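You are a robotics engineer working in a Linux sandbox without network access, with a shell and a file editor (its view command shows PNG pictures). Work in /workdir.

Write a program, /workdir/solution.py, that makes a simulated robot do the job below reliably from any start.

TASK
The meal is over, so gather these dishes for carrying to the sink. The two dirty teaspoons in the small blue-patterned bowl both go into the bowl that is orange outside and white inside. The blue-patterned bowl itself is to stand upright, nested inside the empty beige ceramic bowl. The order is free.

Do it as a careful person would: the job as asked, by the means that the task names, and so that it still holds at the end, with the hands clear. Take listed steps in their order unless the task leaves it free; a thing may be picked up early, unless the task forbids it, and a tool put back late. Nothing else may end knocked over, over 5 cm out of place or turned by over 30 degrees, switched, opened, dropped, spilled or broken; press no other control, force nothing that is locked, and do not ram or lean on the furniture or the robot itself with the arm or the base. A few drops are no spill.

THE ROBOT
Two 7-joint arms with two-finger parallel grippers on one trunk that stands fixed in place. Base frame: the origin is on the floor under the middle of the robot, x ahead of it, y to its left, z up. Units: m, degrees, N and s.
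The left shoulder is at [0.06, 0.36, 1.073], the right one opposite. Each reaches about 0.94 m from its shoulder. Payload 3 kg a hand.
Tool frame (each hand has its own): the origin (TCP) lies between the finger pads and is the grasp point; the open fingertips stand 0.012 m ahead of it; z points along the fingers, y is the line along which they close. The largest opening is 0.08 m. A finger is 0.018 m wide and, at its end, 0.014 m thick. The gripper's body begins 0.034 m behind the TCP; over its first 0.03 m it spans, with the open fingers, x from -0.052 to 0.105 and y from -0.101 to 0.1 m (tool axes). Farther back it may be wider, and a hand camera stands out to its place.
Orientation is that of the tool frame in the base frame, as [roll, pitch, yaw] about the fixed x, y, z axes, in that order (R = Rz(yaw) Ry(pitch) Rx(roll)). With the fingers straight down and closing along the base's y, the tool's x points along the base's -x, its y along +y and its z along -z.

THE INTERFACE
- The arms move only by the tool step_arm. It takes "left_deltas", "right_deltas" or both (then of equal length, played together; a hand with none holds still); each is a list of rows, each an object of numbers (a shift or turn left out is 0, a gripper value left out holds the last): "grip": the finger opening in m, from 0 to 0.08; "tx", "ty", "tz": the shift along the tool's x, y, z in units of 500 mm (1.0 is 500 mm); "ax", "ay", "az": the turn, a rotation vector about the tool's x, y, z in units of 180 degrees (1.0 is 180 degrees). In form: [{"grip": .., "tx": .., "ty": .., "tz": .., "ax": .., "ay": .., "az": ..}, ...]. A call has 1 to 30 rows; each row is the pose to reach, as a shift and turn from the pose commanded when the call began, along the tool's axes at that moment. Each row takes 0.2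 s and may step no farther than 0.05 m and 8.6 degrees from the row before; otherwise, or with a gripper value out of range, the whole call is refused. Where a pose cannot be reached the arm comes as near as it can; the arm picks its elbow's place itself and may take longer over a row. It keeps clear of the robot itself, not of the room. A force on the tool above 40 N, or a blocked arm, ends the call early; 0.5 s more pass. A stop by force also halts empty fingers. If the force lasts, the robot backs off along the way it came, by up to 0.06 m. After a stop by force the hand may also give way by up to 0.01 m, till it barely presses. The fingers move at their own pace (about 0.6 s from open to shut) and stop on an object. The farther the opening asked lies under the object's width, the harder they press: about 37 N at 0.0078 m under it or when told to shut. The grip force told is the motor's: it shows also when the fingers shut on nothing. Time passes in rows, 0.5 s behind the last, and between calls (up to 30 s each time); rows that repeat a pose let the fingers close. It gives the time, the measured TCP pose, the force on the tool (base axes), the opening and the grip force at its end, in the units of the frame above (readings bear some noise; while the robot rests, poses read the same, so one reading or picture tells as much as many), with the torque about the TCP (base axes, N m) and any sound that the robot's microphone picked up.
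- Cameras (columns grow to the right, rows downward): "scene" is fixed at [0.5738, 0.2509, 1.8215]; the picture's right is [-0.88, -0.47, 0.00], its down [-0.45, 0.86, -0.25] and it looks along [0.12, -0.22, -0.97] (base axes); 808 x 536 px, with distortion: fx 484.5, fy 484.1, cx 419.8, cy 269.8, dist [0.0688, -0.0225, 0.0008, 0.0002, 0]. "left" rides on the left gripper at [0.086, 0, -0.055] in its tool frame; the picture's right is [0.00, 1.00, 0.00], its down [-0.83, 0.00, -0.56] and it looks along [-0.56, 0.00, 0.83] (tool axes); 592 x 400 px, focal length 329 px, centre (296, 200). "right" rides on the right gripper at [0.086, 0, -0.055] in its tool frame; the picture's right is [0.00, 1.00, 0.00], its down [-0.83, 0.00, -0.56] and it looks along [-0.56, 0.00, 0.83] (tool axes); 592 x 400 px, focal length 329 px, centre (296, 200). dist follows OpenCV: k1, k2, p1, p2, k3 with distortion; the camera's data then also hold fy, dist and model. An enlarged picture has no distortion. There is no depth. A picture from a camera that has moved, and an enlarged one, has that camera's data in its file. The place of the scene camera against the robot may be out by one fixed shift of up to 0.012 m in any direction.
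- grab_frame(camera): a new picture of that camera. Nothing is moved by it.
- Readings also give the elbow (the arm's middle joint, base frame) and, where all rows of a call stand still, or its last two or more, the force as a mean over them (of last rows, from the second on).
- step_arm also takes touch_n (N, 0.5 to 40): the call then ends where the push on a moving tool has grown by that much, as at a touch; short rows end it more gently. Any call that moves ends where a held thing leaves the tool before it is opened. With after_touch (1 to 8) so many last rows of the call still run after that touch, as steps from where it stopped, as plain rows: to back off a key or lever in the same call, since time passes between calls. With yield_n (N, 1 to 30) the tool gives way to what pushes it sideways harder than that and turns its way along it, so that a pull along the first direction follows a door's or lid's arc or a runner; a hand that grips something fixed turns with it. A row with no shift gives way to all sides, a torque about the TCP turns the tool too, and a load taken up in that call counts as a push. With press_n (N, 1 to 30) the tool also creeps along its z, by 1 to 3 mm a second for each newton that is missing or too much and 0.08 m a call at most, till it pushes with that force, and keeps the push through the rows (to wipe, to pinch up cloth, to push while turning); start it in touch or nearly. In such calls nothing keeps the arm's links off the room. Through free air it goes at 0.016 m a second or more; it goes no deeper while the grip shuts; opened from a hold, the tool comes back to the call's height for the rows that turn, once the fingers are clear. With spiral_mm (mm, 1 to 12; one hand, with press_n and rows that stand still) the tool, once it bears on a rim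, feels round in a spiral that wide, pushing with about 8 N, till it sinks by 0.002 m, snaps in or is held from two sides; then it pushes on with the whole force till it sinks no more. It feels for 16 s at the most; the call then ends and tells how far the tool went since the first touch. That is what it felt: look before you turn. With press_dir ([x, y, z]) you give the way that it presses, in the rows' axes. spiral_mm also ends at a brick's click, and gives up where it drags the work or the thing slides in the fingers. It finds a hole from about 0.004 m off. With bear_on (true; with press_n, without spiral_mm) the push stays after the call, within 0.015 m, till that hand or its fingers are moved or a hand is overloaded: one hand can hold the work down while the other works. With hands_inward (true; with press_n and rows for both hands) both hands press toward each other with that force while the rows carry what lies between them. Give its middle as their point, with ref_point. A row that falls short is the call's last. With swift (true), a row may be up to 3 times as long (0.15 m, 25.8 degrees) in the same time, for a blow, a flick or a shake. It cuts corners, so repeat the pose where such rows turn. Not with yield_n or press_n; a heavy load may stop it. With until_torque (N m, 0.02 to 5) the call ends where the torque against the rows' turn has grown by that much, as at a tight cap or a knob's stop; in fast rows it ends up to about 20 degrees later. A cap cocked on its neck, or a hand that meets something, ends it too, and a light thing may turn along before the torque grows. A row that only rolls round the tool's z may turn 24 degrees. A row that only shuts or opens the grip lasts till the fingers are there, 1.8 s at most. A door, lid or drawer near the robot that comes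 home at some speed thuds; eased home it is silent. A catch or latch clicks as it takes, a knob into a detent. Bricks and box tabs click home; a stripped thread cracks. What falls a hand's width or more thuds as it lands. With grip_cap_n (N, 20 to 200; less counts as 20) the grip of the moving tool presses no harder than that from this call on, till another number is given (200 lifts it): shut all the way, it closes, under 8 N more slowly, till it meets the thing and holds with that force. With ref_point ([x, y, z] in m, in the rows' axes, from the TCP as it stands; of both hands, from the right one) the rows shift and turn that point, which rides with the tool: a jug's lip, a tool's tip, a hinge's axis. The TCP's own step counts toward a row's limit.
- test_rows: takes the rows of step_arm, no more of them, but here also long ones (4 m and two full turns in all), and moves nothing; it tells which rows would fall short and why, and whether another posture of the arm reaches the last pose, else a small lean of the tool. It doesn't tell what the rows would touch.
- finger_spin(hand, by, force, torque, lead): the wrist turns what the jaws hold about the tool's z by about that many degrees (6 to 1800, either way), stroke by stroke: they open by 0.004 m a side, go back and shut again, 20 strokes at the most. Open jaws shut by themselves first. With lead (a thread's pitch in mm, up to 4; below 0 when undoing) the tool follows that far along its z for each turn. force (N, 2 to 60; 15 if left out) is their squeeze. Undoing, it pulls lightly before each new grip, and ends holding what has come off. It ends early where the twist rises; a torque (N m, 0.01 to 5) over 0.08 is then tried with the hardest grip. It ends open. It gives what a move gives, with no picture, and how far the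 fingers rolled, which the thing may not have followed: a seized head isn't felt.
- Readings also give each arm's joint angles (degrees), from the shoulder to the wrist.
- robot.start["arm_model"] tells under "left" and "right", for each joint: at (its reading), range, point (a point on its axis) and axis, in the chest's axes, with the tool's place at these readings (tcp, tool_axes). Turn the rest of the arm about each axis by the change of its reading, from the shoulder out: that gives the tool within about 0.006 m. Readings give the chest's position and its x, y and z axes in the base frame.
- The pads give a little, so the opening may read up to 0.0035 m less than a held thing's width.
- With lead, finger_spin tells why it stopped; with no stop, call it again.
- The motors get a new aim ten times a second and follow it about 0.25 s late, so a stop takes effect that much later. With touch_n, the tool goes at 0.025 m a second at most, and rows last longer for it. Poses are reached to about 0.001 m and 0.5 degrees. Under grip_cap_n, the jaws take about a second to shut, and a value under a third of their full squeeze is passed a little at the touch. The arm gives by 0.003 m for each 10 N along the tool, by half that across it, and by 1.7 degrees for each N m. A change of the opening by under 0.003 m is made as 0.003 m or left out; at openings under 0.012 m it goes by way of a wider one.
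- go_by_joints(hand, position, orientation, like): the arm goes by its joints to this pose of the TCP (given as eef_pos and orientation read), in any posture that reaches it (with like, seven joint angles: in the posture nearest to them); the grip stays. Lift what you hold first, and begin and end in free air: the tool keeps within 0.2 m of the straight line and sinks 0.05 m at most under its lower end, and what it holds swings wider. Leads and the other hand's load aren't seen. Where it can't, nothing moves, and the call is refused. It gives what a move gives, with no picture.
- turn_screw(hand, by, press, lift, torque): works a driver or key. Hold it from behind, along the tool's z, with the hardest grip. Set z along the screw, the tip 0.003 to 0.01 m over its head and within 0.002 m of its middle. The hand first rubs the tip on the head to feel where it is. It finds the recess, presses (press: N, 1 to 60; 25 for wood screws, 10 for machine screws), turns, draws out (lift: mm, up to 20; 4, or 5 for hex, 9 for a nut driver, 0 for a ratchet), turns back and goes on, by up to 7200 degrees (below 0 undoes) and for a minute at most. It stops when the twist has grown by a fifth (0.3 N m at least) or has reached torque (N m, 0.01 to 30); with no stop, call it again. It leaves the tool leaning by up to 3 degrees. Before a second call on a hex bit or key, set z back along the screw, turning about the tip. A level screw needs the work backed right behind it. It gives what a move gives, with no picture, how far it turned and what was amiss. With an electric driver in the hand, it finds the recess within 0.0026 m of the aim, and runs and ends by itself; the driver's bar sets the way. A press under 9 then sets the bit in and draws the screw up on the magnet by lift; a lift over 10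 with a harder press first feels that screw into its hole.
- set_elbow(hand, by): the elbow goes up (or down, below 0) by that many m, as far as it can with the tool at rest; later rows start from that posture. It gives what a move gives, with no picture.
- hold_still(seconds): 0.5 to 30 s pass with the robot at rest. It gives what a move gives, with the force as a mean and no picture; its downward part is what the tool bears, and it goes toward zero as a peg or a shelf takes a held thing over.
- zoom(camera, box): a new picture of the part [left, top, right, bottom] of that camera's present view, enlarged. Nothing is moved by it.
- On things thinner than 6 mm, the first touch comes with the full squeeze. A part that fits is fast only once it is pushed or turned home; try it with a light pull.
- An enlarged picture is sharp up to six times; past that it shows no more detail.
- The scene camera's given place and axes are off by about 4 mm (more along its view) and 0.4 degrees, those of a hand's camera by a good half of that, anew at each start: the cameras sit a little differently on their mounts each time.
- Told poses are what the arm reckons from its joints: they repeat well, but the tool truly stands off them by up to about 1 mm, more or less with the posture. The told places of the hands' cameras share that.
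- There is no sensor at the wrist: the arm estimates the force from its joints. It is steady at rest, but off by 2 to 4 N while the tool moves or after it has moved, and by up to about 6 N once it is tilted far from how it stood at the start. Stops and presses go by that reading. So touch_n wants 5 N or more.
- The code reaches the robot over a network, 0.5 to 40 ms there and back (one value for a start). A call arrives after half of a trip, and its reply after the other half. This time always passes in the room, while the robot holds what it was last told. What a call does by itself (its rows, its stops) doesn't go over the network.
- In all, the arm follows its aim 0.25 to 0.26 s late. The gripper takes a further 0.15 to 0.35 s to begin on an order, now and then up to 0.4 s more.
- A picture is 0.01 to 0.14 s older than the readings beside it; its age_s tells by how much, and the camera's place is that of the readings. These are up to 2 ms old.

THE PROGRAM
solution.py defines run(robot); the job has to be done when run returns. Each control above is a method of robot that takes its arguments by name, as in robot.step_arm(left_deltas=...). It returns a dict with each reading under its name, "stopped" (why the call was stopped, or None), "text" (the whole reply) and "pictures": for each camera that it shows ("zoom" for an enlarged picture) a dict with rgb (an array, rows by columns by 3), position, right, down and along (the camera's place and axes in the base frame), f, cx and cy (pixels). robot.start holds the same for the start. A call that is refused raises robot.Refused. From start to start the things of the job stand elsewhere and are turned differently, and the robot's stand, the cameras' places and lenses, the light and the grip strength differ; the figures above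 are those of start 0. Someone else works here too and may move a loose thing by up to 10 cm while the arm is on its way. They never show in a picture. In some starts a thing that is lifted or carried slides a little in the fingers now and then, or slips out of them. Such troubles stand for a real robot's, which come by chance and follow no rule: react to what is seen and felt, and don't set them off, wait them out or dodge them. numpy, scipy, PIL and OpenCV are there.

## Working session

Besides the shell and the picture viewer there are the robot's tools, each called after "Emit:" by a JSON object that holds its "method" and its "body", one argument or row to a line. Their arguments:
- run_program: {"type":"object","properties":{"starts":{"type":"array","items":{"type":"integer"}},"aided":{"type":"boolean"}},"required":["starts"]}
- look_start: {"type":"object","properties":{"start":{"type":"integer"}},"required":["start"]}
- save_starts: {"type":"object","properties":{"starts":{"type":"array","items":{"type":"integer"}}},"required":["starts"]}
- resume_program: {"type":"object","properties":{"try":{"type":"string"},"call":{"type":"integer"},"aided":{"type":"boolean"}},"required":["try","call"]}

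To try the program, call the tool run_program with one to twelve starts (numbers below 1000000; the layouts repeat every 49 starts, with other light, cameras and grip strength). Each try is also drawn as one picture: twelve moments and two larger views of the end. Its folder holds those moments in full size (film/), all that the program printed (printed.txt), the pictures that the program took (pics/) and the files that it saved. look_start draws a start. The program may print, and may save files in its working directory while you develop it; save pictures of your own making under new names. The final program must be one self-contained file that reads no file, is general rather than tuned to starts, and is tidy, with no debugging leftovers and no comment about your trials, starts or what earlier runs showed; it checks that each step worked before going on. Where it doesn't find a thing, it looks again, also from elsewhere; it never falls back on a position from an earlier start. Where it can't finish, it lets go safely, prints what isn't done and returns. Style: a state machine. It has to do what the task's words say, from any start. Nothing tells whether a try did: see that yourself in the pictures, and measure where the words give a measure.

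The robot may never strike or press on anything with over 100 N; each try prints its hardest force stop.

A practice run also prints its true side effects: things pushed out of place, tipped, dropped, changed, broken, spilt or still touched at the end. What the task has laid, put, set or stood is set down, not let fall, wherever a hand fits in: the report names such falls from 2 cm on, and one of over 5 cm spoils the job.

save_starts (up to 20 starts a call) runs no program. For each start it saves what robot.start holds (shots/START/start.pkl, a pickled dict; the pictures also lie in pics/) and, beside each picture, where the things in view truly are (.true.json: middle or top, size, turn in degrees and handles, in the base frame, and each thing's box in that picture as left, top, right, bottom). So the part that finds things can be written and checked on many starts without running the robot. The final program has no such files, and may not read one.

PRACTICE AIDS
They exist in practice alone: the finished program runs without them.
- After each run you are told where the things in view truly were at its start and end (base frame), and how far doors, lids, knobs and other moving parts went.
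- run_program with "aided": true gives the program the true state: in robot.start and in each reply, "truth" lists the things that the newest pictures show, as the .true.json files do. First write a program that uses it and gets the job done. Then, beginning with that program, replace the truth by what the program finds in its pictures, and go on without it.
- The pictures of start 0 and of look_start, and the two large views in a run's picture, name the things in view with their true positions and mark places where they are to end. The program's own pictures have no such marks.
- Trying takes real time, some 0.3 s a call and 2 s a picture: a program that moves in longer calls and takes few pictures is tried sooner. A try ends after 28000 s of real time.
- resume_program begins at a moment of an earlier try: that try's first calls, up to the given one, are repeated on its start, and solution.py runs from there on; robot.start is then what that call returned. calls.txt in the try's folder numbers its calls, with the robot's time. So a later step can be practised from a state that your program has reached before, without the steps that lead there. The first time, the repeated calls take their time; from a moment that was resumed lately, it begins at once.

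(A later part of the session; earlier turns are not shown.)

Emit:
{"method": "run_program", "body": {
  "starts": [5,8,11,12,14,20,22,17,23,26],
  "aided": true
}}

```text
start 5: the program ran to its end; ended at 347 s after 245 calls; force stops 0; side effects: none; picture: runs/009_start5/film.png
truly, at the start (base frame, m): dirty teaspoon middle [0.816, -0.092, 0.79], turned -64.0 degrees; orange bowl middle [0.662, -0.42, 0.788], turned 174.0 degrees; dirty teaspoon middle [0.785, -0.091, 0.79], turned -104.0 degrees; blue pattern bowl middle [0.8, -0.06, 0.776], turned -90.0 degrees; cream bowl middle [0.678, 0.241, 0.776], turned -12.0 degrees
truly, at the end (base frame, m): dirty teaspoon middle [0.651, -0.437, 0.792], turned -162.0 degrees; orange bowl middle [0.663, -0.42, 0.788], turned 174.0 degrees; dirty teaspoon middle [0.813, -0.196, 0.757], turned 88.0 degrees; blue pattern bowl middle [0.8, -0.06, 0.776], turned -90.0 degrees; cream bowl middle [0.678, 0.241, 0.776], turned -12.0 degrees
In LAY_SPOON, the held thing slipped out of the fingers.
In LAY_SPOON, the orange bowl is out of reach.
Not done: 1 of the 2 teaspoons seen in the orange bowl.
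Not done: the blue bowl is not seen nested in the beige bowl.
real 528 robot 346.6 pics 119

start 8: the program ran to its end; ended at 1224 s after 831 calls; force stops 0; side effects: none; picture: runs/009_start8/film.png
truly, at the start (base frame, m): dirty teaspoon middle [0.866, -0.092, 0.79], turned -64.0 degrees; orange bowl middle [0.768, -0.358, 0.788], turned -40.0 degrees; dirty teaspoon middle [0.835, -0.091, 0.79], turned -104.0 degrees; blue pattern bowl middle [0.85, -0.06, 0.776], turned -90.0 degrees; cream bowl middle [0.799, 0.326, 0.776], turned 59.0 degrees
truly, at the end (base frame, m): dirty teaspoon middle [0.761, -0.375, 0.796], turned -144.0 degrees; orange bowl middle [0.768, -0.358, 0.788], turned -40.0 degrees; dirty teaspoon middle [0.74, -0.354, 0.793], turned -151.0 degrees; blue pattern bowl middle [0.801, 0.328, 0.783], turned -81.0 degrees; cream bowl middle [0.796, 0.329, 0.776], turned 60.0 degrees
In SEARCH_TABLE, the right hand gets no view of its work.
In SEARCH_TABLE, the right hand gets no view of its work.
In SEARCH_TABLE, the right hand gets no view of its work.
In GRIP_BOWL, the blue bowl is out of sight.
In GRIP_BOWL, the blue bowl is out of sight.
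Not done: 1 of the 2 teaspoons seen in the orange bowl.
real 1913 robot 1224.1 pics 443

start 11: the program ran to its end; ended at 226 s after 163 calls; force stops 0; side effects: none; picture: runs/009_start11/film.png
truly, at the start (base frame, m): dirty teaspoon middle [0.866, -0.142, 0.79], turned -64.0 degrees; orange bowl middle [0.711, -0.415, 0.788], turned 84.0 degrees; dirty teaspoon middle [0.835, -0.141, 0.79], turned -104.0 degrees; blue pattern bowl middle [0.85, -0.11, 0.776], turned -90.0 degrees; cream bowl middle [0.718, 0.06, 0.776], turned 87.0 degrees
truly, at the end (base frame, m): dirty teaspoon middle [0.69, -0.405, 0.792], turned -156.0 degrees; orange bowl middle [0.711, -0.415, 0.788], turned 84.0 degrees; dirty teaspoon middle [0.702, -0.436, 0.792], turned -157.0 degrees; blue pattern bowl middle [0.721, 0.059, 0.783], turned -60.0 degrees; cream bowl middle [0.715, 0.058, 0.776], turned 85.0 degrees
In LAY_SPOON, the held thing slipped out of the fingers.
Done: both teaspoons are in the orange bowl and the blue bowl is nested.
real 338 robot 225.4 pics 77

start 12: the program ran to its end; ended at 171 s after 149 calls; force stops 0; side effects: none; picture: runs/009_start12/film.png
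truly, at the start (base frame, m): dirty teaspoon middle [0.816, -0.092, 0.79], turned -64.0 degrees; orange bowl middle [0.751, -0.386, 0.788], turned 71.0 degrees; dirty teaspoon middle [0.785, -0.091, 0.79], turned -104.0 degrees; blue pattern bowl middle [0.8, -0.06, 0.776], turned -90.0 degrees; cream bowl middle [0.672, 0.134, 0.776], turned 98.0 degrees
truly, at the end (base frame, m): dirty teaspoon middle [0.816, -0.091, 0.79], turned -65.0 degrees; orange bowl middle [0.751, -0.386, 0.788], turned 71.0 degrees; dirty teaspoon middle [0.783, -0.091, 0.79], turned -104.0 degrees; blue pattern bowl middle [0.8, -0.06, 0.776], turned -90.0 degrees; cream bowl middle [0.672, 0.134, 0.776], turned 98.0 degrees
Not done: 0 of the 2 teaspoons seen in the orange bowl.
Not done: the blue bowl is not seen nested in the beige bowl.
real 311 robot 170.7 pics 71

start 14: the program ran to its end; ended at 427 s after 448 calls; force stops 0; side effects: none; picture: runs/009_start14/film.png
truly, at the start (base frame, m): dirty teaspoon middle [0.816, -0.042, 0.79], turned -64.0 degrees; orange bowl middle [0.617, -0.152, 0.788], turned 178.0 degrees; dirty teaspoon middle [0.785, -0.041, 0.79], turned -104.0 degrees; blue pattern bowl middle [0.8, -0.01, 0.776], turned -90.0 degrees; cream bowl middle [0.729, 0.248, 0.776], turned 38.0 degrees
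truly, at the end (base frame, m): dirty teaspoon middle [0.595, -0.145, 0.792], turned -154.0 degrees; orange bowl middle [0.617, -0.152, 0.788], turned 178.0 degrees; dirty teaspoon middle [0.612, -0.175, 0.792], turned -156.0 degrees; blue pattern bowl middle [0.8, -0.01, 0.776], turned -90.0 degrees; cream bowl middle [0.729, 0.248, 0.776], turned 38.0 degrees
In CHECK_NEST, the cream bowl is not where it was seen.
In CHECK_NEST, the cream bowl is not where it was seen.
In CHECK_NEST, the cream bowl is not where it was seen.
In CHECK_NEST, the cream bowl is not where it was seen.
In CHECK_NEST, the cream bowl is not where it was seen.
In CHECK_NEST, the cream bowl is not where it was seen.
In CHECK_NEST, the cream bowl is not where it was seen.
In CHECK_NEST, the cream bowl is not where it was seen.
In CHECK_NEST, the cream bowl is not where it was seen.
In CHECK_NEST, the cream bowl is not where it was seen.
In CHECK_NEST, the cream bowl is not where it was seen.
In CHECK_NEST, the cream bowl is not where it was seen.
In CHECK_NEST, the cream bowl is not where it was seen.
In CHECK_NEST, the cream bowl is not where it was seen.
Not done: the blue bowl is not seen nested in the beige bowl.
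real 589 robot 426.5 pics 260

start 20: the program ran to its end; ended at 447 s after 331 calls; force stops 0; side effects: none; picture: runs/009_start20/film.png
truly, at the start (base frame, m): dirty teaspoon middle [0.866, -0.142, 0.79], turned -64.0 degrees; orange bowl middle [0.785, -0.43, 0.788], turned -102.0 degrees; dirty teaspoon middle [0.835, -0.141, 0.79], turned -104.0 degrees; blue pattern bowl middle [0.85, -0.11, 0.776], turned -90.0 degrees; cream bowl middle [0.7, 0.224, 0.776], turned 151.0 degrees
truly, at the end (base frame, m): dirty teaspoon middle [0.767, -0.421, 0.798], turned -144.0 degrees; orange bowl middle [0.795, -0.426, 0.788], turned -101.0 degrees; dirty teaspoon middle [0.786, -0.452, 0.793], turned -155.0 degrees; blue pattern bowl middle [0.706, 0.219, 0.783], turned -124.0 degrees; cream bowl middle [0.7, 0.224, 0.776], turned 151.0 degrees
In GRIP_SPOON, the held thing slipped out of the fingers.
Not done: 1 of the 2 teaspoons seen in the orange bowl.
real 717 robot 447.4 pics 164

start 22: the program ran to its end; ended at 139 s after 135 calls; force stops 0; side effects: none; picture: runs/009_start22/film.png
truly, at the start (base frame, m): dirty teaspoon middle [0.766, -0.092, 0.79], turned -64.0 degrees; orange bowl middle [0.594, -0.451, 0.788], turned -99.0 degrees; dirty teaspoon middle [0.735, -0.091, 0.79], turned -104.0 degrees; blue pattern bowl middle [0.75, -0.06, 0.776], turned -90.0 degrees; cream bowl middle [0.621, 0.302, 0.776], turned 75.0 degrees
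truly, at the end (base frame, m): dirty teaspoon middle [0.768, -0.09, 0.79], turned -62.0 degrees; orange bowl middle [0.594, -0.451, 0.788], turned -99.0 degrees; dirty teaspoon middle [0.729, -0.095, 0.792], turned -98.0 degrees; blue pattern bowl middle [0.75, -0.06, 0.776], turned -90.0 degrees; cream bowl middle [0.621, 0.302, 0.776], turned 75.0 degrees
Not done: 0 of the 2 teaspoons seen in the orange bowl.
Not done: the blue bowl is not seen nested in the beige bowl.
real 242 robot 138.5 pics 64

start 17: the program ran to its end; ended at 398 s after 278 calls; force stops 0; side effects: none; picture: runs/009_start17/film.png
truly, at the start (base frame, m): dirty teaspoon middle [0.866, -0.092, 0.79], turned -64.0 degrees; orange bowl middle [0.688, -0.207, 0.788], turned -97.0 degrees; dirty teaspoon middle [0.835, -0.091, 0.79], turned -104.0 degrees; blue pattern bowl middle [0.85, -0.06, 0.776], turned -90.0 degrees; cream bowl middle [0.74, 0.277, 0.776], turned -137.0 degrees; rice crumb middle [0.9, -0.248, 0.753], turned 50.0 degrees; rice crumb middle [0.912, -0.226, 0.753], turned -90.0 degrees; rice crumb middle [0.907, -0.182, 0.753], turned 120.0 degrees
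truly, at the end (base frame, m): dirty teaspoon middle [0.662, -0.198, 0.797], turned -141.0 degrees; orange bowl middle [0.688, -0.207, 0.788], turned -97.0 degrees; dirty teaspoon middle [0.68, -0.229, 0.792], turned -151.0 degrees; blue pattern bowl middle [0.743, 0.276, 0.783], turned -121.0 degrees; cream bowl middle [0.738, 0.28, 0.776], turned -137.0 degrees
In GRIP_BOWL, the blue bowl is out of sight.
Not done: 1 of the 2 teaspoons seen in the orange bowl.
real 566 robot 397.6 pics 142

start 23: the program ran to its end; ended at 226 s after 182 calls; force stops 0; side effects: none; picture: runs/009_start23/film.png
truly, at the start (base frame, m): dirty teaspoon middle [0.866, -0.042, 0.79], turned -64.0 degrees; orange bowl middle [0.686, -0.187, 0.788], turned -93.0 degrees; dirty teaspoon middle [0.835, -0.041, 0.79], turned -104.0 degrees; blue pattern bowl middle [0.85, -0.01, 0.776], turned -90.0 degrees; cream bowl middle [0.716, 0.193, 0.776], turned 1.0 degrees; rice crumb middle [0.9, -0.198, 0.753], turned 50.0 degrees
truly, at the end (base frame, m): dirty teaspoon middle [0.669, -0.183, 0.788], turned -141.0 degrees; orange bowl middle [0.686, -0.187, 0.788], turned -93.0 degrees; dirty teaspoon middle [0.682, -0.202, 0.786], turned -155.0 degrees; blue pattern bowl middle [0.713, 0.195, 0.783], turned -129.0 degrees; cream bowl middle [0.713, 0.198, 0.776], turned 1.0 degrees
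Done: both teaspoons are in the orange bowl and the blue bowl is nested.
real 375 robot 225.7 pics 86

start 26: the program ran to its end; ended at 176 s after 134 calls; force stops 0; side effects: none; picture: runs/009_start26/film.png
truly, at the start (base frame, m): dirty teaspoon middle [0.766, -0.142, 0.79], turned -64.0 degrees; orange bowl middle [0.628, -0.436, 0.788], turned -120.0 degrees; dirty teaspoon middle [0.735, -0.141, 0.79], turned -104.0 degrees; blue pattern bowl middle [0.75, -0.11, 0.776], turned -90.0 degrees; cream bowl middle [0.634, 0.139, 0.776], turned -14.0 degrees; dish rag middle [0.919, 0.214, 0.753], its own corners [[0.82, 0.32, 0.754], [0.902, 0.072, 0.754], [1.012, 0.109, 0.755], [0.934, 0.354, 0.753]], 99% lying open
truly, at the end (base frame, m): dirty teaspoon middle [0.609, -0.426, 0.792], turned -162.0 degrees; orange bowl middle [0.628, -0.436, 0.788], turned -120.0 degrees; dirty teaspoon middle [0.621, -0.455, 0.79], turned -167.0 degrees; blue pattern bowl middle [0.633, 0.141, 0.783], turned -137.0 degrees; cream bowl middle [0.633, 0.145, 0.776], turned -14.0 degrees
Done: both teaspoons are in the orange bowl and the blue bowl is nested.
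real 280 robot 174.9 pics 62
```

```bash
cd /workdir && wc -l src/*.py dev/harness.py && cat src/a_base.py src/b_pic.py src/c_bowl.py
```

```text
  109 src/a_base.py
  124 src/b_pic.py
  135 src/c_bowl.py
  192 src/d_spoon.py
  191 src/e_arm.py
  134 src/f_plan.py
  360 src/g_job.py
   86 dev/harness.py
 1331 total
"""Puts two teaspoons into the orange bowl and nests the blue bowl in the beige one.

The right hand moves the spoons, the left hand moves the bowl, and the idle hand's
camera watches what the other one holds. Lengths are in m, angles in radians, and
places in the robot's base frame.
"""
from collections import Counter, namedtuple
from enum import Enum, auto
from itertools import product

import cv2
import numpy as np
from scipy.spatial.transform import Rotation

UP = np.array([0.0, 0.0, 1.0])
FLAT = np.array([1.0, 1.0, 0.0])
TABLE = 0.75
CLEAR = TABLE + 0.21  # a hand at this height passes over the dishes with what it holds
DEG = np.pi / 180


# ---------------------------------------------------------------- geometry

def norm(v):
    return np.linalg.norm(v, axis=-1)


def unit(v):
    v = np.asarray(v, float)
    return v / np.maximum(norm(v), 1e-12)[..., None]


def ray(azimuth, elevation=0.0):
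    """Unit vectors of the given compass directions and rises."""
    azimuth, elevation = np.broadcast_arrays(azimuth, elevation)
    level = np.cos(elevation)
    return np.stack([np.cos(azimuth) * level, np.sin(azimuth) * level, np.sin(elevation)], -1)


def azimuth_of(v):
    return np.arctan2(v[..., 1], v[..., 0])


def elevation_of(v):
    return np.arctan2(v[..., 2], norm(v[..., :2]))


def gap(a, b):
    """Distance between places as seen from above."""
    return norm((a - b)[..., :2])


def at_height(place, z):
    return place * FLAT + UP * z


def turn(rotation_vector):
    return Rotation.from_rotvec(rotation_vector).as_matrix()


def turn_between(a, b):
    """The shortest turn from one unit vector to another."""
    return turn(unit(np.cross(a, b)) * np.arccos(np.clip(a @ b, -1, 1)))


class Pose(namedtuple('Pose', 'place axes')):
    """A frame: its origin, and its axes as columns."""

    def apply(self, points):
        return self.place + points @ self.axes.T

    def local(self, points):
        return (points - self.place) @ self.axes

    def shifted(self, shift):
        return Pose(self.place + shift, self.axes)

    def raised_to(self, height):
        return Pose(at_height(self.place, height), self.axes)

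    def backed(self, distance):
        return self.shifted(-distance * self.axes[:, 2])


def tool_axes(heading, lean=np.zeros(3)):
    """A hand with its camera side toward `heading` and its fingers swung from straight down
    toward the level vector `lean`, by that vector's length."""
    x = ray(heading)
    return turn(np.cross(lean, UP)) @ np.column_stack([x, np.cross(x, UP), -UP])


def heading_and_lean(axes):
    lean = unit(axes[:, 2] * FLAT) * (elevation_of(axes[:, 2]) + np.pi / 2)
    return azimuth_of(turn(np.cross(UP, lean)) @ axes[:, 0]), lean


def climb(score, start, spread, rounds=9, samples=240):
    """Maximises a vectorised score by sampling ever closer round the best guesses."""
    random = np.random.default_rng(0)
    best = mean = np.array(start, float)
    cover = np.diag(np.square(spread))
    for _ in range(rounds):
        guesses = random.multivariate_normal(mean, cover, samples)
        guesses[:2] = best, mean
        values = score(guesses)
        elite = guesses[np.argsort(-values)[:samples // 10]]
        cover = 0.25 * cover + 0.75 * (elite - mean).T @ (elite - mean) / len(elite)
        best, mean = elite[0], elite.mean(0)
    return best, values.max()


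# ---------------------------------------------------------------- pictures

def project(camera, points):
    """Pixel columns and rows of points in a camera's picture."""
    offset = points - camera['position']
    depth = np.maximum(offset @ camera['along'], 1e-3)
    x = np.clip(offset @ camera['right'] / depth, -1.5, 1.5)
    y = np.clip(offset @ camera['down'] / depth, -1.5, 1.5)
    if camera.get('dist') is not None:
        k1, k2, p1, p2, k3 = camera['dist']
        r2 = x * x + y * y
        gain = 1 + r2 * (k1 + r2 * (k2 + r2 * k3))
        x, y = (x * gain + 2 * p1 * x * y + p2 * (r2 + 2 * x * x),
                y * gain + 2 * p2 * x * y + p1 * (r2 + 2 * y * y))
    return camera['cx'] + camera['f'] * x, camera['cy'] + camera.get('fy', camera['f']) * y


class Patch:
    """A picture laid out on a square of a plane, with its edges sorted by direction."""

    DIRECTIONS = 16

    def __init__(self, camera, middle, half, pixel, axes=np.eye(3)):
        self.eye, self.middle, self.axes, self.pixel = camera['position'], middle, axes, pixel
        self.half = int(half / pixel)
        self.size = 2 * self.half + 1
        rows, columns = np.mgrid[:self.size, :self.size]
        u, v = (a.astype(np.float32) for a in project(camera, self.place(columns, rows)))
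        height, width = camera['rgb'].shape[:2]
        self.seen = (u > 2) & (u < width - 3) & (v > 2) & (v < height - 3)
        shrink = pixel * camera['f'] / norm(middle - self.eye)
        smooth = cv2.GaussianBlur(camera['rgb'].astype(np.float32), (0, 0), max(0.7, 0.5 * shrink))
        self.colour = cv2.remap(smooth, u, v, cv2.INTER_LINEAR, borderMode=cv2.BORDER_REPLICATE)
        self.shade = cv2.GaussianBlur(np.log(self.colour + 12), (0, 0), 0.8)
        self.maps = {}

    def place(self, column, row):
        steps = np.stack([column - self.half, row - self.half], -1) * self.pixel
        return self.middle + steps @ self.axes[:, :2].T

    def locate(self, points):
        """Where the camera's lines of sight to the points cross the plane, in pixels."""
        eye = (self.eye - self.middle) @ self.axes
        sight = (points - self.eye) @ self.axes
        return (eye[:2] - sight[..., :2] * eye[2] / sight[..., 2:]) / self.pixel + self.half

    def slopes(self):
        return [cv2.Sobel(self.shade, cv2.CV_32F, *order, scale=1 / 8) for order in ((1, 0), (0, 1))]

    def thin_edges(self):
        """Strength (0 to 1) and direction of the lines where the colour changes fastest."""
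        gx, gy = self.slopes()
        xx, yy, xy = (gx * gx).mean(2), (gy * gy).mean(2), (gx * gy).mean(2)
        across = 0.5 * np.arctan2(2 * xy, xx - yy)
        strength = np.sqrt(np.hypot(xx - yy, 2 * xy))
        rows, columns = np.mgrid[:self.size, :self.size].astype(np.float32)
        crest = self.seen.copy()
        for side in (-1, 1):
            crest &= strength >= cv2.remap(strength, columns + side * np.cos(across),
                                           rows + side * np.sin(across), cv2.INTER_LINEAR)
        faint = max(0.015, 2.5 * np.median(strength[self.seen])) if self.seen.any() else 1.0
        return crest * strength ** 2 / (strength ** 2 + faint ** 2), across + np.pi / 2

    def edges(self, slack):
        """For each direction, how well an edge within about `slack` of each pixel matches it."""
        if slack not in self.maps:
            strength, along = self.thin_edges()
            reach = int(np.ceil(2 * slack / self.pixel))
            falloff = np.exp(-0.5 * (np.arange(1, reach + 1) * self.pixel / slack) ** 2)
            maps = []
            for k in range(self.DIRECTIONS):
                match = strength * np.cos(along - k * np.pi / self.DIRECTIONS) ** 12
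                for axis in (0, 1):
                    spread = match
                    for step, share in enumerate(falloff, 1):
                        nearby = np.maximum(np.roll(match, step, axis), np.roll(match, -step, axis))
                        spread = np.maximum(spread, np.float32(share) * nearby)
                    match = spread
                maps.append(match)
            self.maps[slack] = np.array(maps, np.float32)
        return self.maps[slack]

    def direction(self, step):
        share = np.arctan2(step[..., 1], step[..., 0]) / np.pi
        return np.rint(share * self.DIRECTIONS).astype(int) % self.DIRECTIONS

    def index(self, pixels):
        column, row = np.moveaxis(np.clip(np.rint(pixels), 0, self.size - 1).astype(int), -1, 0)
        return row, column

    def support(self, outline, slack):
        """Edge match at each corner of closed outlines (..., corners, 3)."""
        pixels = self.locate(outline)
        step = np.roll(pixels, -1, -2) - np.roll(pixels, 1, -2)
        return self.edges(slack)[(self.direction(step), *self.index(pixels))]

    def sample(self, points):
        return self.colour[self.index(self.locate(points))]

    def shows(self, points):
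        pixels = self.locate(points)
        return self.seen[self.index(pixels)] & (np.abs(pixels - self.half) < self.half).all(-1)

    def sweep(self, outline, slack):
        """Mean edge match of a closed outline in the plane (corners, 2), put at every pixel."""
        shifts = np.rint(outline / self.pixel).astype(int)
        directions = self.direction(np.roll(outline, -1, 0) - np.roll(outline, 1, 0))
        border = int(0.1 / self.pixel)
        if ('wide', slack) not in self.maps:
            padding = ((0, 0), (border, border), (border, border))
            self.maps['wide', slack] = np.pad((self.edges(slack) * 255).astype(np.uint16), padding)
        total = np.zeros((self.size, self.size), np.uint16)
        for k, (x, y) in zip(directions, shifts + border):
            total += self.maps['wide', slack][k, y:y + self.size, x:x + self.size]
        return total / np.float32(255 * len(outline))


def peaks(values, apart, count):
    """Columns and rows of the highest local maxima."""
    rows, columns = np.nonzero(values >= cv2.dilate(values, np.ones((apart, apart), np.uint8)))
    order = np.argsort(-values[rows, columns])[:count]
    return columns[order], rows[order]


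# ---------------------------------------------------------------- bowls

Shape = namedtuple('Shape', 'radius height depths radii')  # the wall's radii at depths under the rim
SHAPES = {
    'blue': Shape(0.0590, 0.053, (0, 0.023, 0.036, 0.053), (0.059, 0.054, 0.046, 0.028)),
    'cream': Shape(0.0735, 0.051, (0, 0.024, 0.051), (0.074, 0.066, 0.035)),
    'orange': Shape(0.0800, 0.075, (0, 0.053, 0.075), (0.081, 0.072, 0.052)),
}
CIRCLE = ray(np.arange(96) * np.pi / 48)
PALENESS = np.float32([-1.0, 0.45, 0.7])  # high on china, low on wood


class Bowl:
    """A bowl, given by the middle of its rim and the way that it opens."""

    def __init__(self, name, rim, opening=UP):
        self.name, self.shape, self.rim, self.opening = name, SHAPES[name], rim, opening
        self.tilt = np.pi / 2 - elevation_of(opening)

    def shifted(self, shift):
        return Bowl(self.name, self.rim + shift, self.opening)

    def radius_and_depth(self, points):
        depth = (self.rim - points) @ self.opening
        return norm(points - self.rim + depth[..., None] * self.opening), depth

    def distance(self, points):
        """From each point to the wall."""
        depths = np.linspace(0, self.shape.height, 30)
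        radii = np.interp(depths, self.shape.depths, self.shape.radii)
        radius, depth = self.radius_and_depth(points)
        return np.hypot(radius[..., None] - radii, depth[..., None] - depths).min(-1)

    def outside_by(self, points):
        """How far the points that lie well under the rim are outside the wall."""
        radius, depth = self.radius_and_depth(points)
        return (radius - np.interp(depth, self.shape.depths, self.shape.radii))[depth > 0.012]

    def pierced_by(self, points):
        outside = self.outside_by(points)
        return (outside > 0.008).any() and (outside < -0.008).any()

    def holds(self, points):
        return (self.outside_by(points) < 0).sum() > len(points) / 4


def rim_match(patch, radius):
    """How well a rim of this radius, with china inside and wood outside, fits round each pixel."""
    gx, gy = (g @ PALENESS for g in patch.slopes())
    length = np.hypot(gx, gy) + 0.02
    reach = int(radius / patch.pixel) + 4
    y, x = np.mgrid[-reach:reach + 1, -reach:reach + 1]
    distance = np.maximum(np.hypot(x, y), 1e-6)
    band = np.exp(-0.5 * (distance - radius / patch.pixel) ** 2)
    band /= -band.sum() * distance
    return sum(cv2.filter2D(g / length * patch.seen, -1, band * k, borderType=cv2.BORDER_CONSTANT)
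               for g, k in ((gx, x), (gy, y)))


def rim_candidates(camera, name, around, half, count):
    """Likely middles of a standing bowl's rim, with their matches."""
    shape = SHAPES[name]
    patch = Patch(camera, at_height(around, TABLE + shape.height), half, 0.002)
    match = rim_match(patch, shape.radius)
    columns, rows = peaks(match, 15, count)
    return list(zip(patch.place(columns, rows), match[rows, columns]))


def find_bowls(camera):
    """The likeliest places of all three bowls in a wide picture; those in doubt are left out."""
    options = []
    for name in SHAPES:
        candidates = rim_candidates(camera, name, np.array([0.7, 0.0, 0.0]), 0.72, 12)
        options.append([(rim, match) for rim, match in candidates if 0.35 < rim[0] < 1.02])
    choices = [choice for choice in product(*(option + [(None, 0.5)] for option in options))
               if all(a is None or b is None or a is b or gap(a, b) > 0.11
                      for (a, _), (b, _) in product(choice, choice))]
    best = max(choices, key=lambda choice: sum(match for _, match in choice))
    return {name: Bowl(name, rim) for name, (rim, _) in zip(SHAPES, best) if rim is not None}


def rim_outline(poses, radius):
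    """Rims for poses (x, y, z, slope along x, slope along y)."""
    rise = poses[..., 3:5] @ CIRCLE[:, :2].T
    return poses[..., None, :3] + radius * unit(CIRCLE + rise[..., None] * UP)


def fit_bowl(cameras, bowl, shift=0.003, rise=0.0, tilt=0.0):
    """Fits a bowl's rim to the pictures' edges, with the freedom given; gives it and its match."""
    radius = bowl.shape.radius
    patches = [Patch(camera, bowl.rim, radius + 0.045, 0.0007) for camera in cameras]
    pose = np.r_[bowl.rim, -bowl.opening[:2] / bowl.opening[2]]
    spread = np.array([shift, shift, rise, tilt, tilt])
    for slack, share in ((0.002, 1.0), (0.0008, 0.3)):
        def score(poses):
            rims = rim_outline(poses, radius)
            return np.mean([patch.support(rims, slack).mean(-1) for patch in patches], 0)
        pose, value = climb(score, pose, spread * share, 6, 300 if tilt else 100)
    return Bowl(bowl.name, pose[:3], unit(np.r_[-pose[3:], 1])), value


def spot_bowl(camera, bowl):
    """A bowl where it was, or else standing within a hand's length of there; None if unseen."""
    stayed, least = fit_bowl([camera], bowl, 0.004)
    fits = []
    for rim, match in rim_candidates(camera, bowl.name, bowl.rim, 0.22, 3):
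        if gap(rim, bowl.rim) > 0.006 or least < 0.3:
            fit, edges = fit_bowl([camera], Bowl(bowl.name, rim))
            fits.append((edges, match, fit))
    SPOT[:] = [round(float(least), 2)] + [(round(float(e), 2), round(float(m), 2)) for e, m, _ in fits]
    fits = [(edges + match, fit) for edges, match, fit in fits if edges + match > 0.75 and edges > least + 0.08]
    if fits:
        return max(fits, key=lambda pair: pair[0])[1]
    return stayed if least > 0.3 else None
SPOT=[]


def search_bowl(cameras, name, around):
    """The best fit of a bowl that may lean and ride on something, near a place, and its match."""
    shape = SHAPES[name]
    middle = at_height(around, TABLE + shape.height + 0.015)
    patches = [Patch(camera, middle, 0.16, 0.0015) for camera in cameras]
    steps = np.arange(-0.09, 0.091, 0.005)
    places = middle + np.stack(np.meshgrid(steps, steps, np.arange(-0.012, 0.03, 0.008)), -1).reshape(-1, 3)
    slopes = [direction[:2] * np.tan(tilt * DEG) for direction in CIRCLE[::8] for tilt in (13, 26, 39)]
    guesses = []
    for slope in slopes + [np.zeros(2)]:
        poses = np.c_[places, np.tile(slope, (len(places), 1))]
        rims = rim_outline(poses, shape.radius)[:, ::3]
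        values = np.mean([patch.support(rims, 0.003).mean(-1) for patch in patches], 0)
        guesses.append((values.max(), Bowl(name, places[np.argmax(values)], unit(np.r_[-slope, 1]))))
    guesses.sort(key=lambda guess: -guess[0])
    return max((fit_bowl(cameras, bowl, 0.003, 0.004, 0.1) for _, bowl in guesses[:4]), key=lambda fit: fit[1])
```

```bash
cd /workdir && cat src/d_spoon.py src/e_arm.py
```

```text
# ---------------------------------------------------------------- spoons

HALF_SPOON = 0.071
REST=[]


def teaspoon_outline():
    """Corners round a teaspoon: x runs from its head to its handle's end, z out of its hollow."""
    sweep = np.linspace(0, 0.9 * np.pi, 20)
    head = np.stack([-48 - 23 * np.cos(sweep), 15 * np.sin(sweep), 0 * sweep], -1)
    handle = [(-23, 3.2, 0.4), (-18, 2.7, 2), (-8, 2.4, 5.5), (5, 2.8, 5), (20, 4, 4.4),
              (40, 5.3, 3.4), (60, 6.5, 1.2), (66, 5.2, 1), (70, 3.2, 1), (71, 0, 1)]
    side = np.vstack([head, handle]) / 1000
    way = np.r_[0, np.cumsum(norm(np.diff(side, axis=0)))]
    side = np.stack([np.interp(np.linspace(0, way[-1], 45), way, c) for c in side.T], -1)
    return np.vstack([side, side[-2:0:-1] * [1, -1, 1]])


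OUTLINE = teaspoon_outline()
HEAD = OUTLINE[:, 0] < -0.025


def spoon_outline(poses):
    """Outlines for poses (x, y, z, azimuth and elevation of the handle, roll)."""
    along = ray(poses[..., 3], poses[..., 4])
    level = ray(poses[..., 3] + np.pi / 2)
    across = level * np.cos(poses[..., 5:]) + np.cross(along, level) * np.sin(poses[..., 5:])
    return poses[..., None, :3] + OUTLINE @ np.stack([along, across, np.cross(along, across)], -2)


class Spoon:
    def __init__(self, pose):
        self.pose, self.outline = pose, spoon_outline(pose)
        self.middle, self.along = pose[:3], ray(pose[3], pose[4])

    def at(self, distance):
        return self.middle + np.multiply.outer(distance, self.along)

    def apart(self, other):
        ends = np.array([-HALF_SPOON, HALF_SPOON])
        return norm(self.at(ends) - other.at(ends)).max()

    def support(self, patches):
        return np.array([patch.support(self.outline, 0.0008) for patch in patches])

    def behind(self, other, patches, margin):
        """Which corners lie within the other spoon's outline, grown by a margin, in each patch."""
        inside = []
        for patch in patches:
            border = patch.locate(other.outline).astype(np.float32)
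            inside.append([cv2.pointPolygonTest(border, corner, True) * patch.pixel > -margin
                           for corner in patch.locate(self.outline).tolist()])
        return np.array(inside)


def spoon_shapes(patch, count):
    """Match, head tip and handle end, on the patch's plane, of the most spoon-like outlines."""
    azimuths = np.arange(0, 360, 4) * DEG
    best = np.zeros((len(azimuths), patch.size, patch.size), np.float32)
    scales = np.zeros(best.shape, np.float32)
    for k, azimuth in enumerate(azimuths):
        for scale in (0.72, 0.8, 0.88, 0.96, 1.04):
            flat = (OUTLINE * [scale, 0.95, 0]) @ turn(UP * azimuth).T
            match = patch.sweep(flat[:, :2], 0.0016)
            scales[k][match > best[k]] = scale
            best[k] = np.maximum(best[k], match)
    rows, columns = np.mgrid[:patch.size, :patch.size]
    found = []
    for _ in range(count):
        k, row, column = np.unravel_index(np.argmax(best), best.shape)
        half = ray(azimuths[k]) * HALF_SPOON * scales[k, row, column]
        middle = patch.place(column, row)
        found.append((best[k, row, column], middle - half, middle + half))
        near = np.hypot(rows - row, columns - column) * patch.pixel < 0.011
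        for other in range(k - 2, k + 3):
            best[other % len(azimuths)][near] = 0
    return found


def spoon_match(patches, poses, slack):
    """Mean edge match of poses, less a penalty for those in which no spoon comes to rest."""
    outlines = spoon_outline(poses)
    on_edge = np.maximum(np.abs(np.sin(poses[..., 5])) - 0.5, 0)
    sunk = np.maximum(TABLE - 0.005 - outlines[..., 2].min(-1), 0)
    match = np.mean([patch.support(outlines, slack).mean(-1) for patch in patches], 0)
    return match - on_edge - 10 * sunk


def raise_spoon(patches, eye, tip, end):
    """The best match of all patches, and its pose, along the lines of sight to a spoon's ends."""
    heights = np.arange(TABLE + 0.002, TABLE + 0.125, 0.004)[:, None]
    tips, ends = (eye + (p - eye) * (heights - eye[2]) / (p[2] - eye[2]) for p in (tip, end))
    tips, ends = np.repeat(tips, len(heights), 0), np.tile(ends, (len(heights), 1))
    span = ends - tips
    poses = np.c_[(tips + ends) / 2, azimuth_of(span), elevation_of(span), np.zeros(len(span))]
    misfit = np.maximum(np.abs(norm(span) - 2 * HALF_SPOON) - 0.008, 0)
    values = spoon_match(patches, poses, 0.0025) - 10 * misfit
    return values.max(), poses[np.argmax(values)]


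def fit_spoon(patches, pose):
    """Fits a spoon to the patches' edges, hollow side up or down."""
    spread = np.array([0.002, 0.002, 0.003, 2 * DEG, 3 * DEG, 18 * DEG])
    fits = [climb(lambda poses: spoon_match(patches, poses, 0.0016), np.r_[pose[:5], roll], spread, 6)
            for roll in (0, np.pi)]
    pose = max(fits, key=lambda fit: fit[1])[0]
    return Spoon(climb(lambda poses: spoon_match(patches, poses, 0.0008), pose, spread * 0.4, 6)[0])


def own_match(spoon, others, patches):
    """Edge matches of a spoon's head and handle, leaving out what other spoons hide or account for."""
    free = np.ones((len(patches), len(OUTLINE)), bool)
    for other in others:
        free &= ~spoon.behind(other, patches, 0.002)
    support = spoon.support(patches) * free
    head = support[:, HEAD].sum() / max(free[:, HEAD].sum(), 0.3 * free[:, HEAD].size)
    handle = support[:, ~HEAD].sum() / max(free[:, ~HEAD].sum(), 0.7 * free[:, ~HEAD].size)
    return head, handle


def lies_on(spoon, other, patches):
    """Whether the spoon's edges, rather than the other one's, show where the two overlap."""
    def shown(one, two):
        overlap = one.behind(two, patches, -0.001)
        return one.support(patches)[overlap].sum() / (overlap.sum() + 1)
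    return shown(spoon, other) > shown(other, spoon)


def find_spoons(cameras, around, half, bowls):
    """The teaspoons near a place, the upper one first, from pictures taken at different spots."""
    middle = at_height(around, TABLE + 0.035)
    patches = [Patch(camera, middle, half + 0.02, 0.0006) for camera in cameras]
    guesses = [raise_spoon(patches, camera['position'], tip, end) for camera in cameras
               for _, tip, end in spoon_shapes(Patch(camera, middle, half, 0.0011), 12)]
    tried, fits = [], []
    for _, pose in sorted(guesses, key=lambda guess: -guess[0]):
        if len(tried) < 12 and all(Spoon(pose).apart(other) > 0.012 for other in tried + fits):
            tried.append(Spoon(pose))
            spoon = fit_spoon(patches, pose)
            if not any(bowl.pierced_by(spoon.outline) for bowl in bowls):
                fits.append(spoon)
    spoons = []
    while fits and len(spoons) < 2:
        head, handle = np.transpose([own_match(spoon, spoons, patches) for spoon in fits])
        values = (0.35 * head + 0.65 * handle) * (head > 0.28) * (handle > 0.4)
        for q,a,b in zip(fits,head,handle): q.parts=(a,b)
        REST[:]=sorted(fits,key=lambda q:-np.sqrt(np.prod(q.parts)))[:1]
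        if values.max() < 0.45:
            break
        spoons.append(fits.pop(np.argmax(values))); REST[:]=[]
    if len(spoons) == 2 and lies_on(spoons[1], spoons[0], patches):
        spoons.reverse()
    return spoons


def held_outline(holds, roll):
    """Outlines in the tool's frame for holds (pitch about y, reach to the middle, offset)."""
    pitch, reach, offset = holds[..., :1], holds[..., 1:2], holds[..., 2:]
    along = np.cos(pitch) * [1, 0, 0] - np.sin(pitch) * UP
    normal = np.cross(along, [0, -1, 0])
    across = np.cos(roll) * np.array([0, -1, 0]) + np.sin(roll) * normal
    axes = np.stack([along, across, np.cross(along, across)], -2)
    return (normal * offset - along * reach)[..., None, :] + OUTLINE @ axes


def fit_held_spoon(sightings, hold, flat):
    """How a spoon sits in the fingers, from side pictures paired with the tool's poses.

    Gives the hold, the roll and the match; `hold` is what is expected, and `flat` tells
    that the fingers are on the handle's faces rather than its edges.
    """
    patches = [Patch(camera, pose.place, 0.15, 0.0006, pose.axes[:, [0, 2, 1]])
               for camera, pose in sightings]
    in_sight = OUTLINE[:, 0] < hold[1] - 0.02

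    def score(holds, roll):
        outlines = held_outline(holds, roll)
        matches = [patch.support(pose.apply(outlines), 0.0012)[..., in_sight].mean(-1)
                   for patch, (_, pose) in zip(patches, sightings)]
        return np.mean(matches, 0) - np.abs(holds - hold) @ [0.15, 2.0, 2.0]

    changes = np.meshgrid(np.arange(-75, 76, 1.5) * DEG, np.arange(-0.021, 0.022, 0.003),
                          np.arange(-0.012, 0.013, 0.002))
    grid = hold * [1, 1, 0] + np.stack(changes, -1).reshape(-1, 3)
    fits = []
    for roll in np.array([0, np.pi]) + flat * np.pi / 2:
        start = grid[np.argmax(score(grid, roll))]
        best, value = climb(lambda holds: score(holds, roll), start, [DEG, 0.002, 0.001], 5, 120)
        fits.append((best, roll, value))
    return max(fits, key=lambda fit: fit[2])


# ---------------------------------------------------------------- arms

class Stuck(Exception):
    """The step in hand can't go on."""


class Slipped(Exception):
    """What a hand held has left it."""


class Arm:
    """One arm with its gripper and its camera. `readings` is shared with the other arm."""

    def __init__(self, robot, hand, readings):
        self.robot, self.hand, self.readings = robot, hand, readings
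        self.side = 1 if hand == 'left' else -1
        model, chest = robot.start['arm_model'][hand], np.array(readings['chest position'])
        self.at, self.limits = np.radians(model['at']), np.radians(model['range']) + [0.08, -0.08]
        self.points, self.joint_axes = chest + model['point'], unit(model['axis'])
        self.shoulder, self.first = self.points[0], self.pose
        self.limits[[3, 5], 0] = 41 * DEG, 8 * DEG  # keeps elbow and wrist from straightening
        self.camera = robot.start['pictures'][hand]
        self.mount = self.first.local(self.camera['position'])
        self.sight = self.camera['along'] @ self.first.axes
        self.holding = False

    @property
    def pose(self):
        angles = self.readings[f'{self.hand}_orientation']
        return Pose(np.array(self.readings[f'{self.hand}_eef_pos']),
                    Rotation.from_euler('xyz', angles, degrees=True).as_matrix())

    @property
    def width(self):
        return self.readings[f'{self.hand}_gripper_width']

    def bearing(self, place):
        return azimuth_of(place - self.shoulder)

    def roll(self, place, heading):
        """About how the last joint stands for a heading, wrapped into that joint's range."""
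        angle = self.side * (heading - np.pi - self.bearing(place))
        return (angle + 225 * DEG) % (2 * np.pi) - 225 * DEG

    def forward(self, joints):
        """The tool's pose at these joint angles, and its Jacobian."""
        frame, points, axes = Pose(np.zeros(3), np.eye(3)), [], []
        turns = turn(self.joint_axes * (joints - self.at)[:, None])
        for point, axis, rotation in zip(self.points, self.joint_axes, turns):
            points.append(frame.apply(point))
            axes.append(frame.axes @ axis)
            frame = Pose(frame.apply(point - rotation @ point), frame.axes @ rotation)
        tool = Pose(frame.apply(self.first.place), frame.axes @ self.first.axes)
        return tool, np.hstack([np.cross(axes, tool.place - points), axes]).T

    def posture(self, pose):
        """Joint angles that reach a pose with the elbow straight up, or None."""
        roll = self.roll(pose.place, heading_and_lean(pose.axes)[0])
        joints = np.array([-self.side * self.bearing(pose.place), 0.3, 0, 1.6, 0, 1.1, roll])
        for _ in range(16):
            tool, jacobian = self.forward(joints)
            twist = Rotation.from_matrix(pose.axes @ tool.axes.T).as_rotvec()
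            error = np.r_[pose.place - tool.place, twist]
            if norm(error) < 0.0005:
                return joints
            jacobian[:, 2] = 0
            step = jacobian.T @ np.linalg.solve(jacobian @ jacobian.T + 1e-4 * np.eye(6), error)
            joints = np.clip(joints + step / max(1, norm(step) / 0.6), *self.limits.T)
        return None

    def strain(self, *poses):
        """A cost for straightening elbow or wrist in any of the poses; infinite out of reach."""
        worst = 0.0
        for pose in poses:
            joints = self.posture(pose)
            if joints is None:
                return np.inf
            worst = max(worst, (46 - joints[3] / DEG) / 5, (24 - joints[5] / DEG) / 4)
        return worst

    def note(self, reply):
        self.readings.update(reply)
        if self.holding and (self.width < 0.0008 or 'left the tool' in (reply['stopped'] or '')):
            self.holding = False
            raise Slipped()

    def is_at(self, pose, near=0.004):
        twist = Rotation.from_matrix(self.pose.axes.T @ pose.axes).magnitude()
        return norm(self.pose.place - pose.place) < near and twist < 10 * near

    def travel(self, pose):
        """Takes the empty hand by its joints to a pose well above the dishes."""
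        if self.is_at(pose):
            return
        joints = self.posture(pose)
        if joints is None:
            raise Stuck(f'the {self.hand} hand has no posture for its next place')
        self.rise()
        angles = Rotation.from_matrix(pose.axes).as_euler('xyz', degrees=True)
        try:
            self.note(self.robot.go_by_joints(hand=self.hand, position=pose.place.tolist(),
                                              orientation=angles.tolist(),
                                              like=np.degrees(joints).tolist()))
        except self.robot.Refused:
            pass
        if not self.is_at(pose):
            self.glide(pose)

    def rise(self):
        """Takes the hand straight up, clear of the dishes."""
        if self.pose.place[2] < CLEAR - 0.01:
            self.glide(self.above(self.pose))

    def above(self, pose):
        """A pose lifted clear of the dishes, and drawn in a little."""
        return pose.shifted(-0.02 * ray(self.bearing(pose.place))).raised_to(CLEAR)

    def path(self, goal, step):
        """Poses on the straight way to the goal, turning the way that the last joint can."""
        start, ends = self.pose, []
        for pose in (start, goal):
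            heading, lean = heading_and_lean(pose.axes)
            heading = np.pi + self.bearing(pose.place) + self.side * self.roll(pose.place, heading)
            ends.append(np.r_[pose.place, heading, lean])
        change = ends[1] - ends[0]
        count = int(max(norm(change[:3]) / step, norm(change[3:]) / (6.5 * DEG))) + 1
        way = np.linspace(*ends, count + 1)[1:]
        return [Pose(values[:3], tool_axes(values[3], values[4:])) for values in way]

    def glide(self, goal, step=0.025, grip=None, **options):
        """Moves in a straight line; tells whether a touch that was asked for ended the move."""
        poses = self.path(goal, step)
        while poses:
            start, rows = self.pose, []
            part, poses = poses[:22], poses[22:]
            for pose in part:
                twist = Rotation.from_matrix(start.axes.T @ pose.axes).as_rotvec()
                values = np.r_[start.local(pose.place) / 0.5, twist / np.pi].tolist()
                rows.append(dict(zip(('tx', 'ty', 'tz', 'ax', 'ay', 'az'), values)))
                if grip is not None:
                    rows[-1]['grip'] = grip
            self.note(self.robot.step_arm(**{f'{self.hand}_deltas': rows}, **options))
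            if self.readings['stopped'] and 'touch_n' in options:
                return True
            if not self.is_at(part[-1], 0.008):
                raise Stuck(f'the {self.hand} hand was held up on its way')
        return False

    def grip(self, width):
        self.holding = False
        self.note(self.robot.step_arm(**{f'{self.hand}_deltas': [{'grip': float(width)}]}))

    def views(self, target):
        """Three poses for seeing a target in depth, from as near above it as the arm gets."""
        bearing, height = self.bearing(target), 0.28
        offsets = np.array([(-0.035, 0.06, 0), (0.045, 0, 0), (-0.035, -0.06, 0)]) @ turn(-UP * bearing)
        for back, swing in product(np.arange(0, 0.3, 0.02), (self.side * np.pi / 2, 0, np.pi)):
            poses, facing = [], ray(bearing + swing)
            for offset in offsets:
                eye = target + UP * height + offset - ray(bearing) * back
                lean = 28 * DEG + 0.6 * np.arctan(max((target - eye) @ facing, -0.02) / height)
                axes = tool_axes(bearing + swing, facing * lean)
                poses.append(Pose(eye - axes @ self.mount, axes))
            if self.strain(*poses) < np.inf:
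                return poses
        raise Stuck(f'the {self.hand} hand gets no view of its work')

    def station(self):
        """Where the hand waits: off the scene camera's view, looking across the table."""
        heading = -self.side * 52 * DEG
        axes = tool_axes(heading + np.pi, ray(heading) * 20 * DEG)
        return Pose(np.array([0.38, self.side * 0.31, 1.27]) - axes @ self.mount, axes)

    def look(self, middle, half):
        change = self.pose.axes @ self.first.axes.T
        camera = {key: change @ self.camera[key] for key in ('right', 'down', 'along')}
        camera = dict(self.camera, position=self.pose.apply(self.mount), **camera)
        return close_up(self.robot, self.hand, camera, middle, half)


def close_up(robot, name, camera, middle, half):
    """A new picture from a camera, enlarged to show `half` to all sides of a place."""
    height, width = camera['rgb'].shape[:2]
    along, across = camera['down'] * half, camera['right'] * half
    u, v = project(camera, middle + np.array([along, -along, across, -across]))
    box = np.clip([u.min(), v.min(), u.max(), v.max()], 0, [width, height] * 2).astype(int)
    if min(box[2:] - box[:2]) < 40 or box[2] - box[0] > 0.8 * width:
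        return robot.grab_frame(camera=name)['pictures'][name]
    return robot.zoom(camera=name, box=box.tolist())['pictures']['zoom']
```

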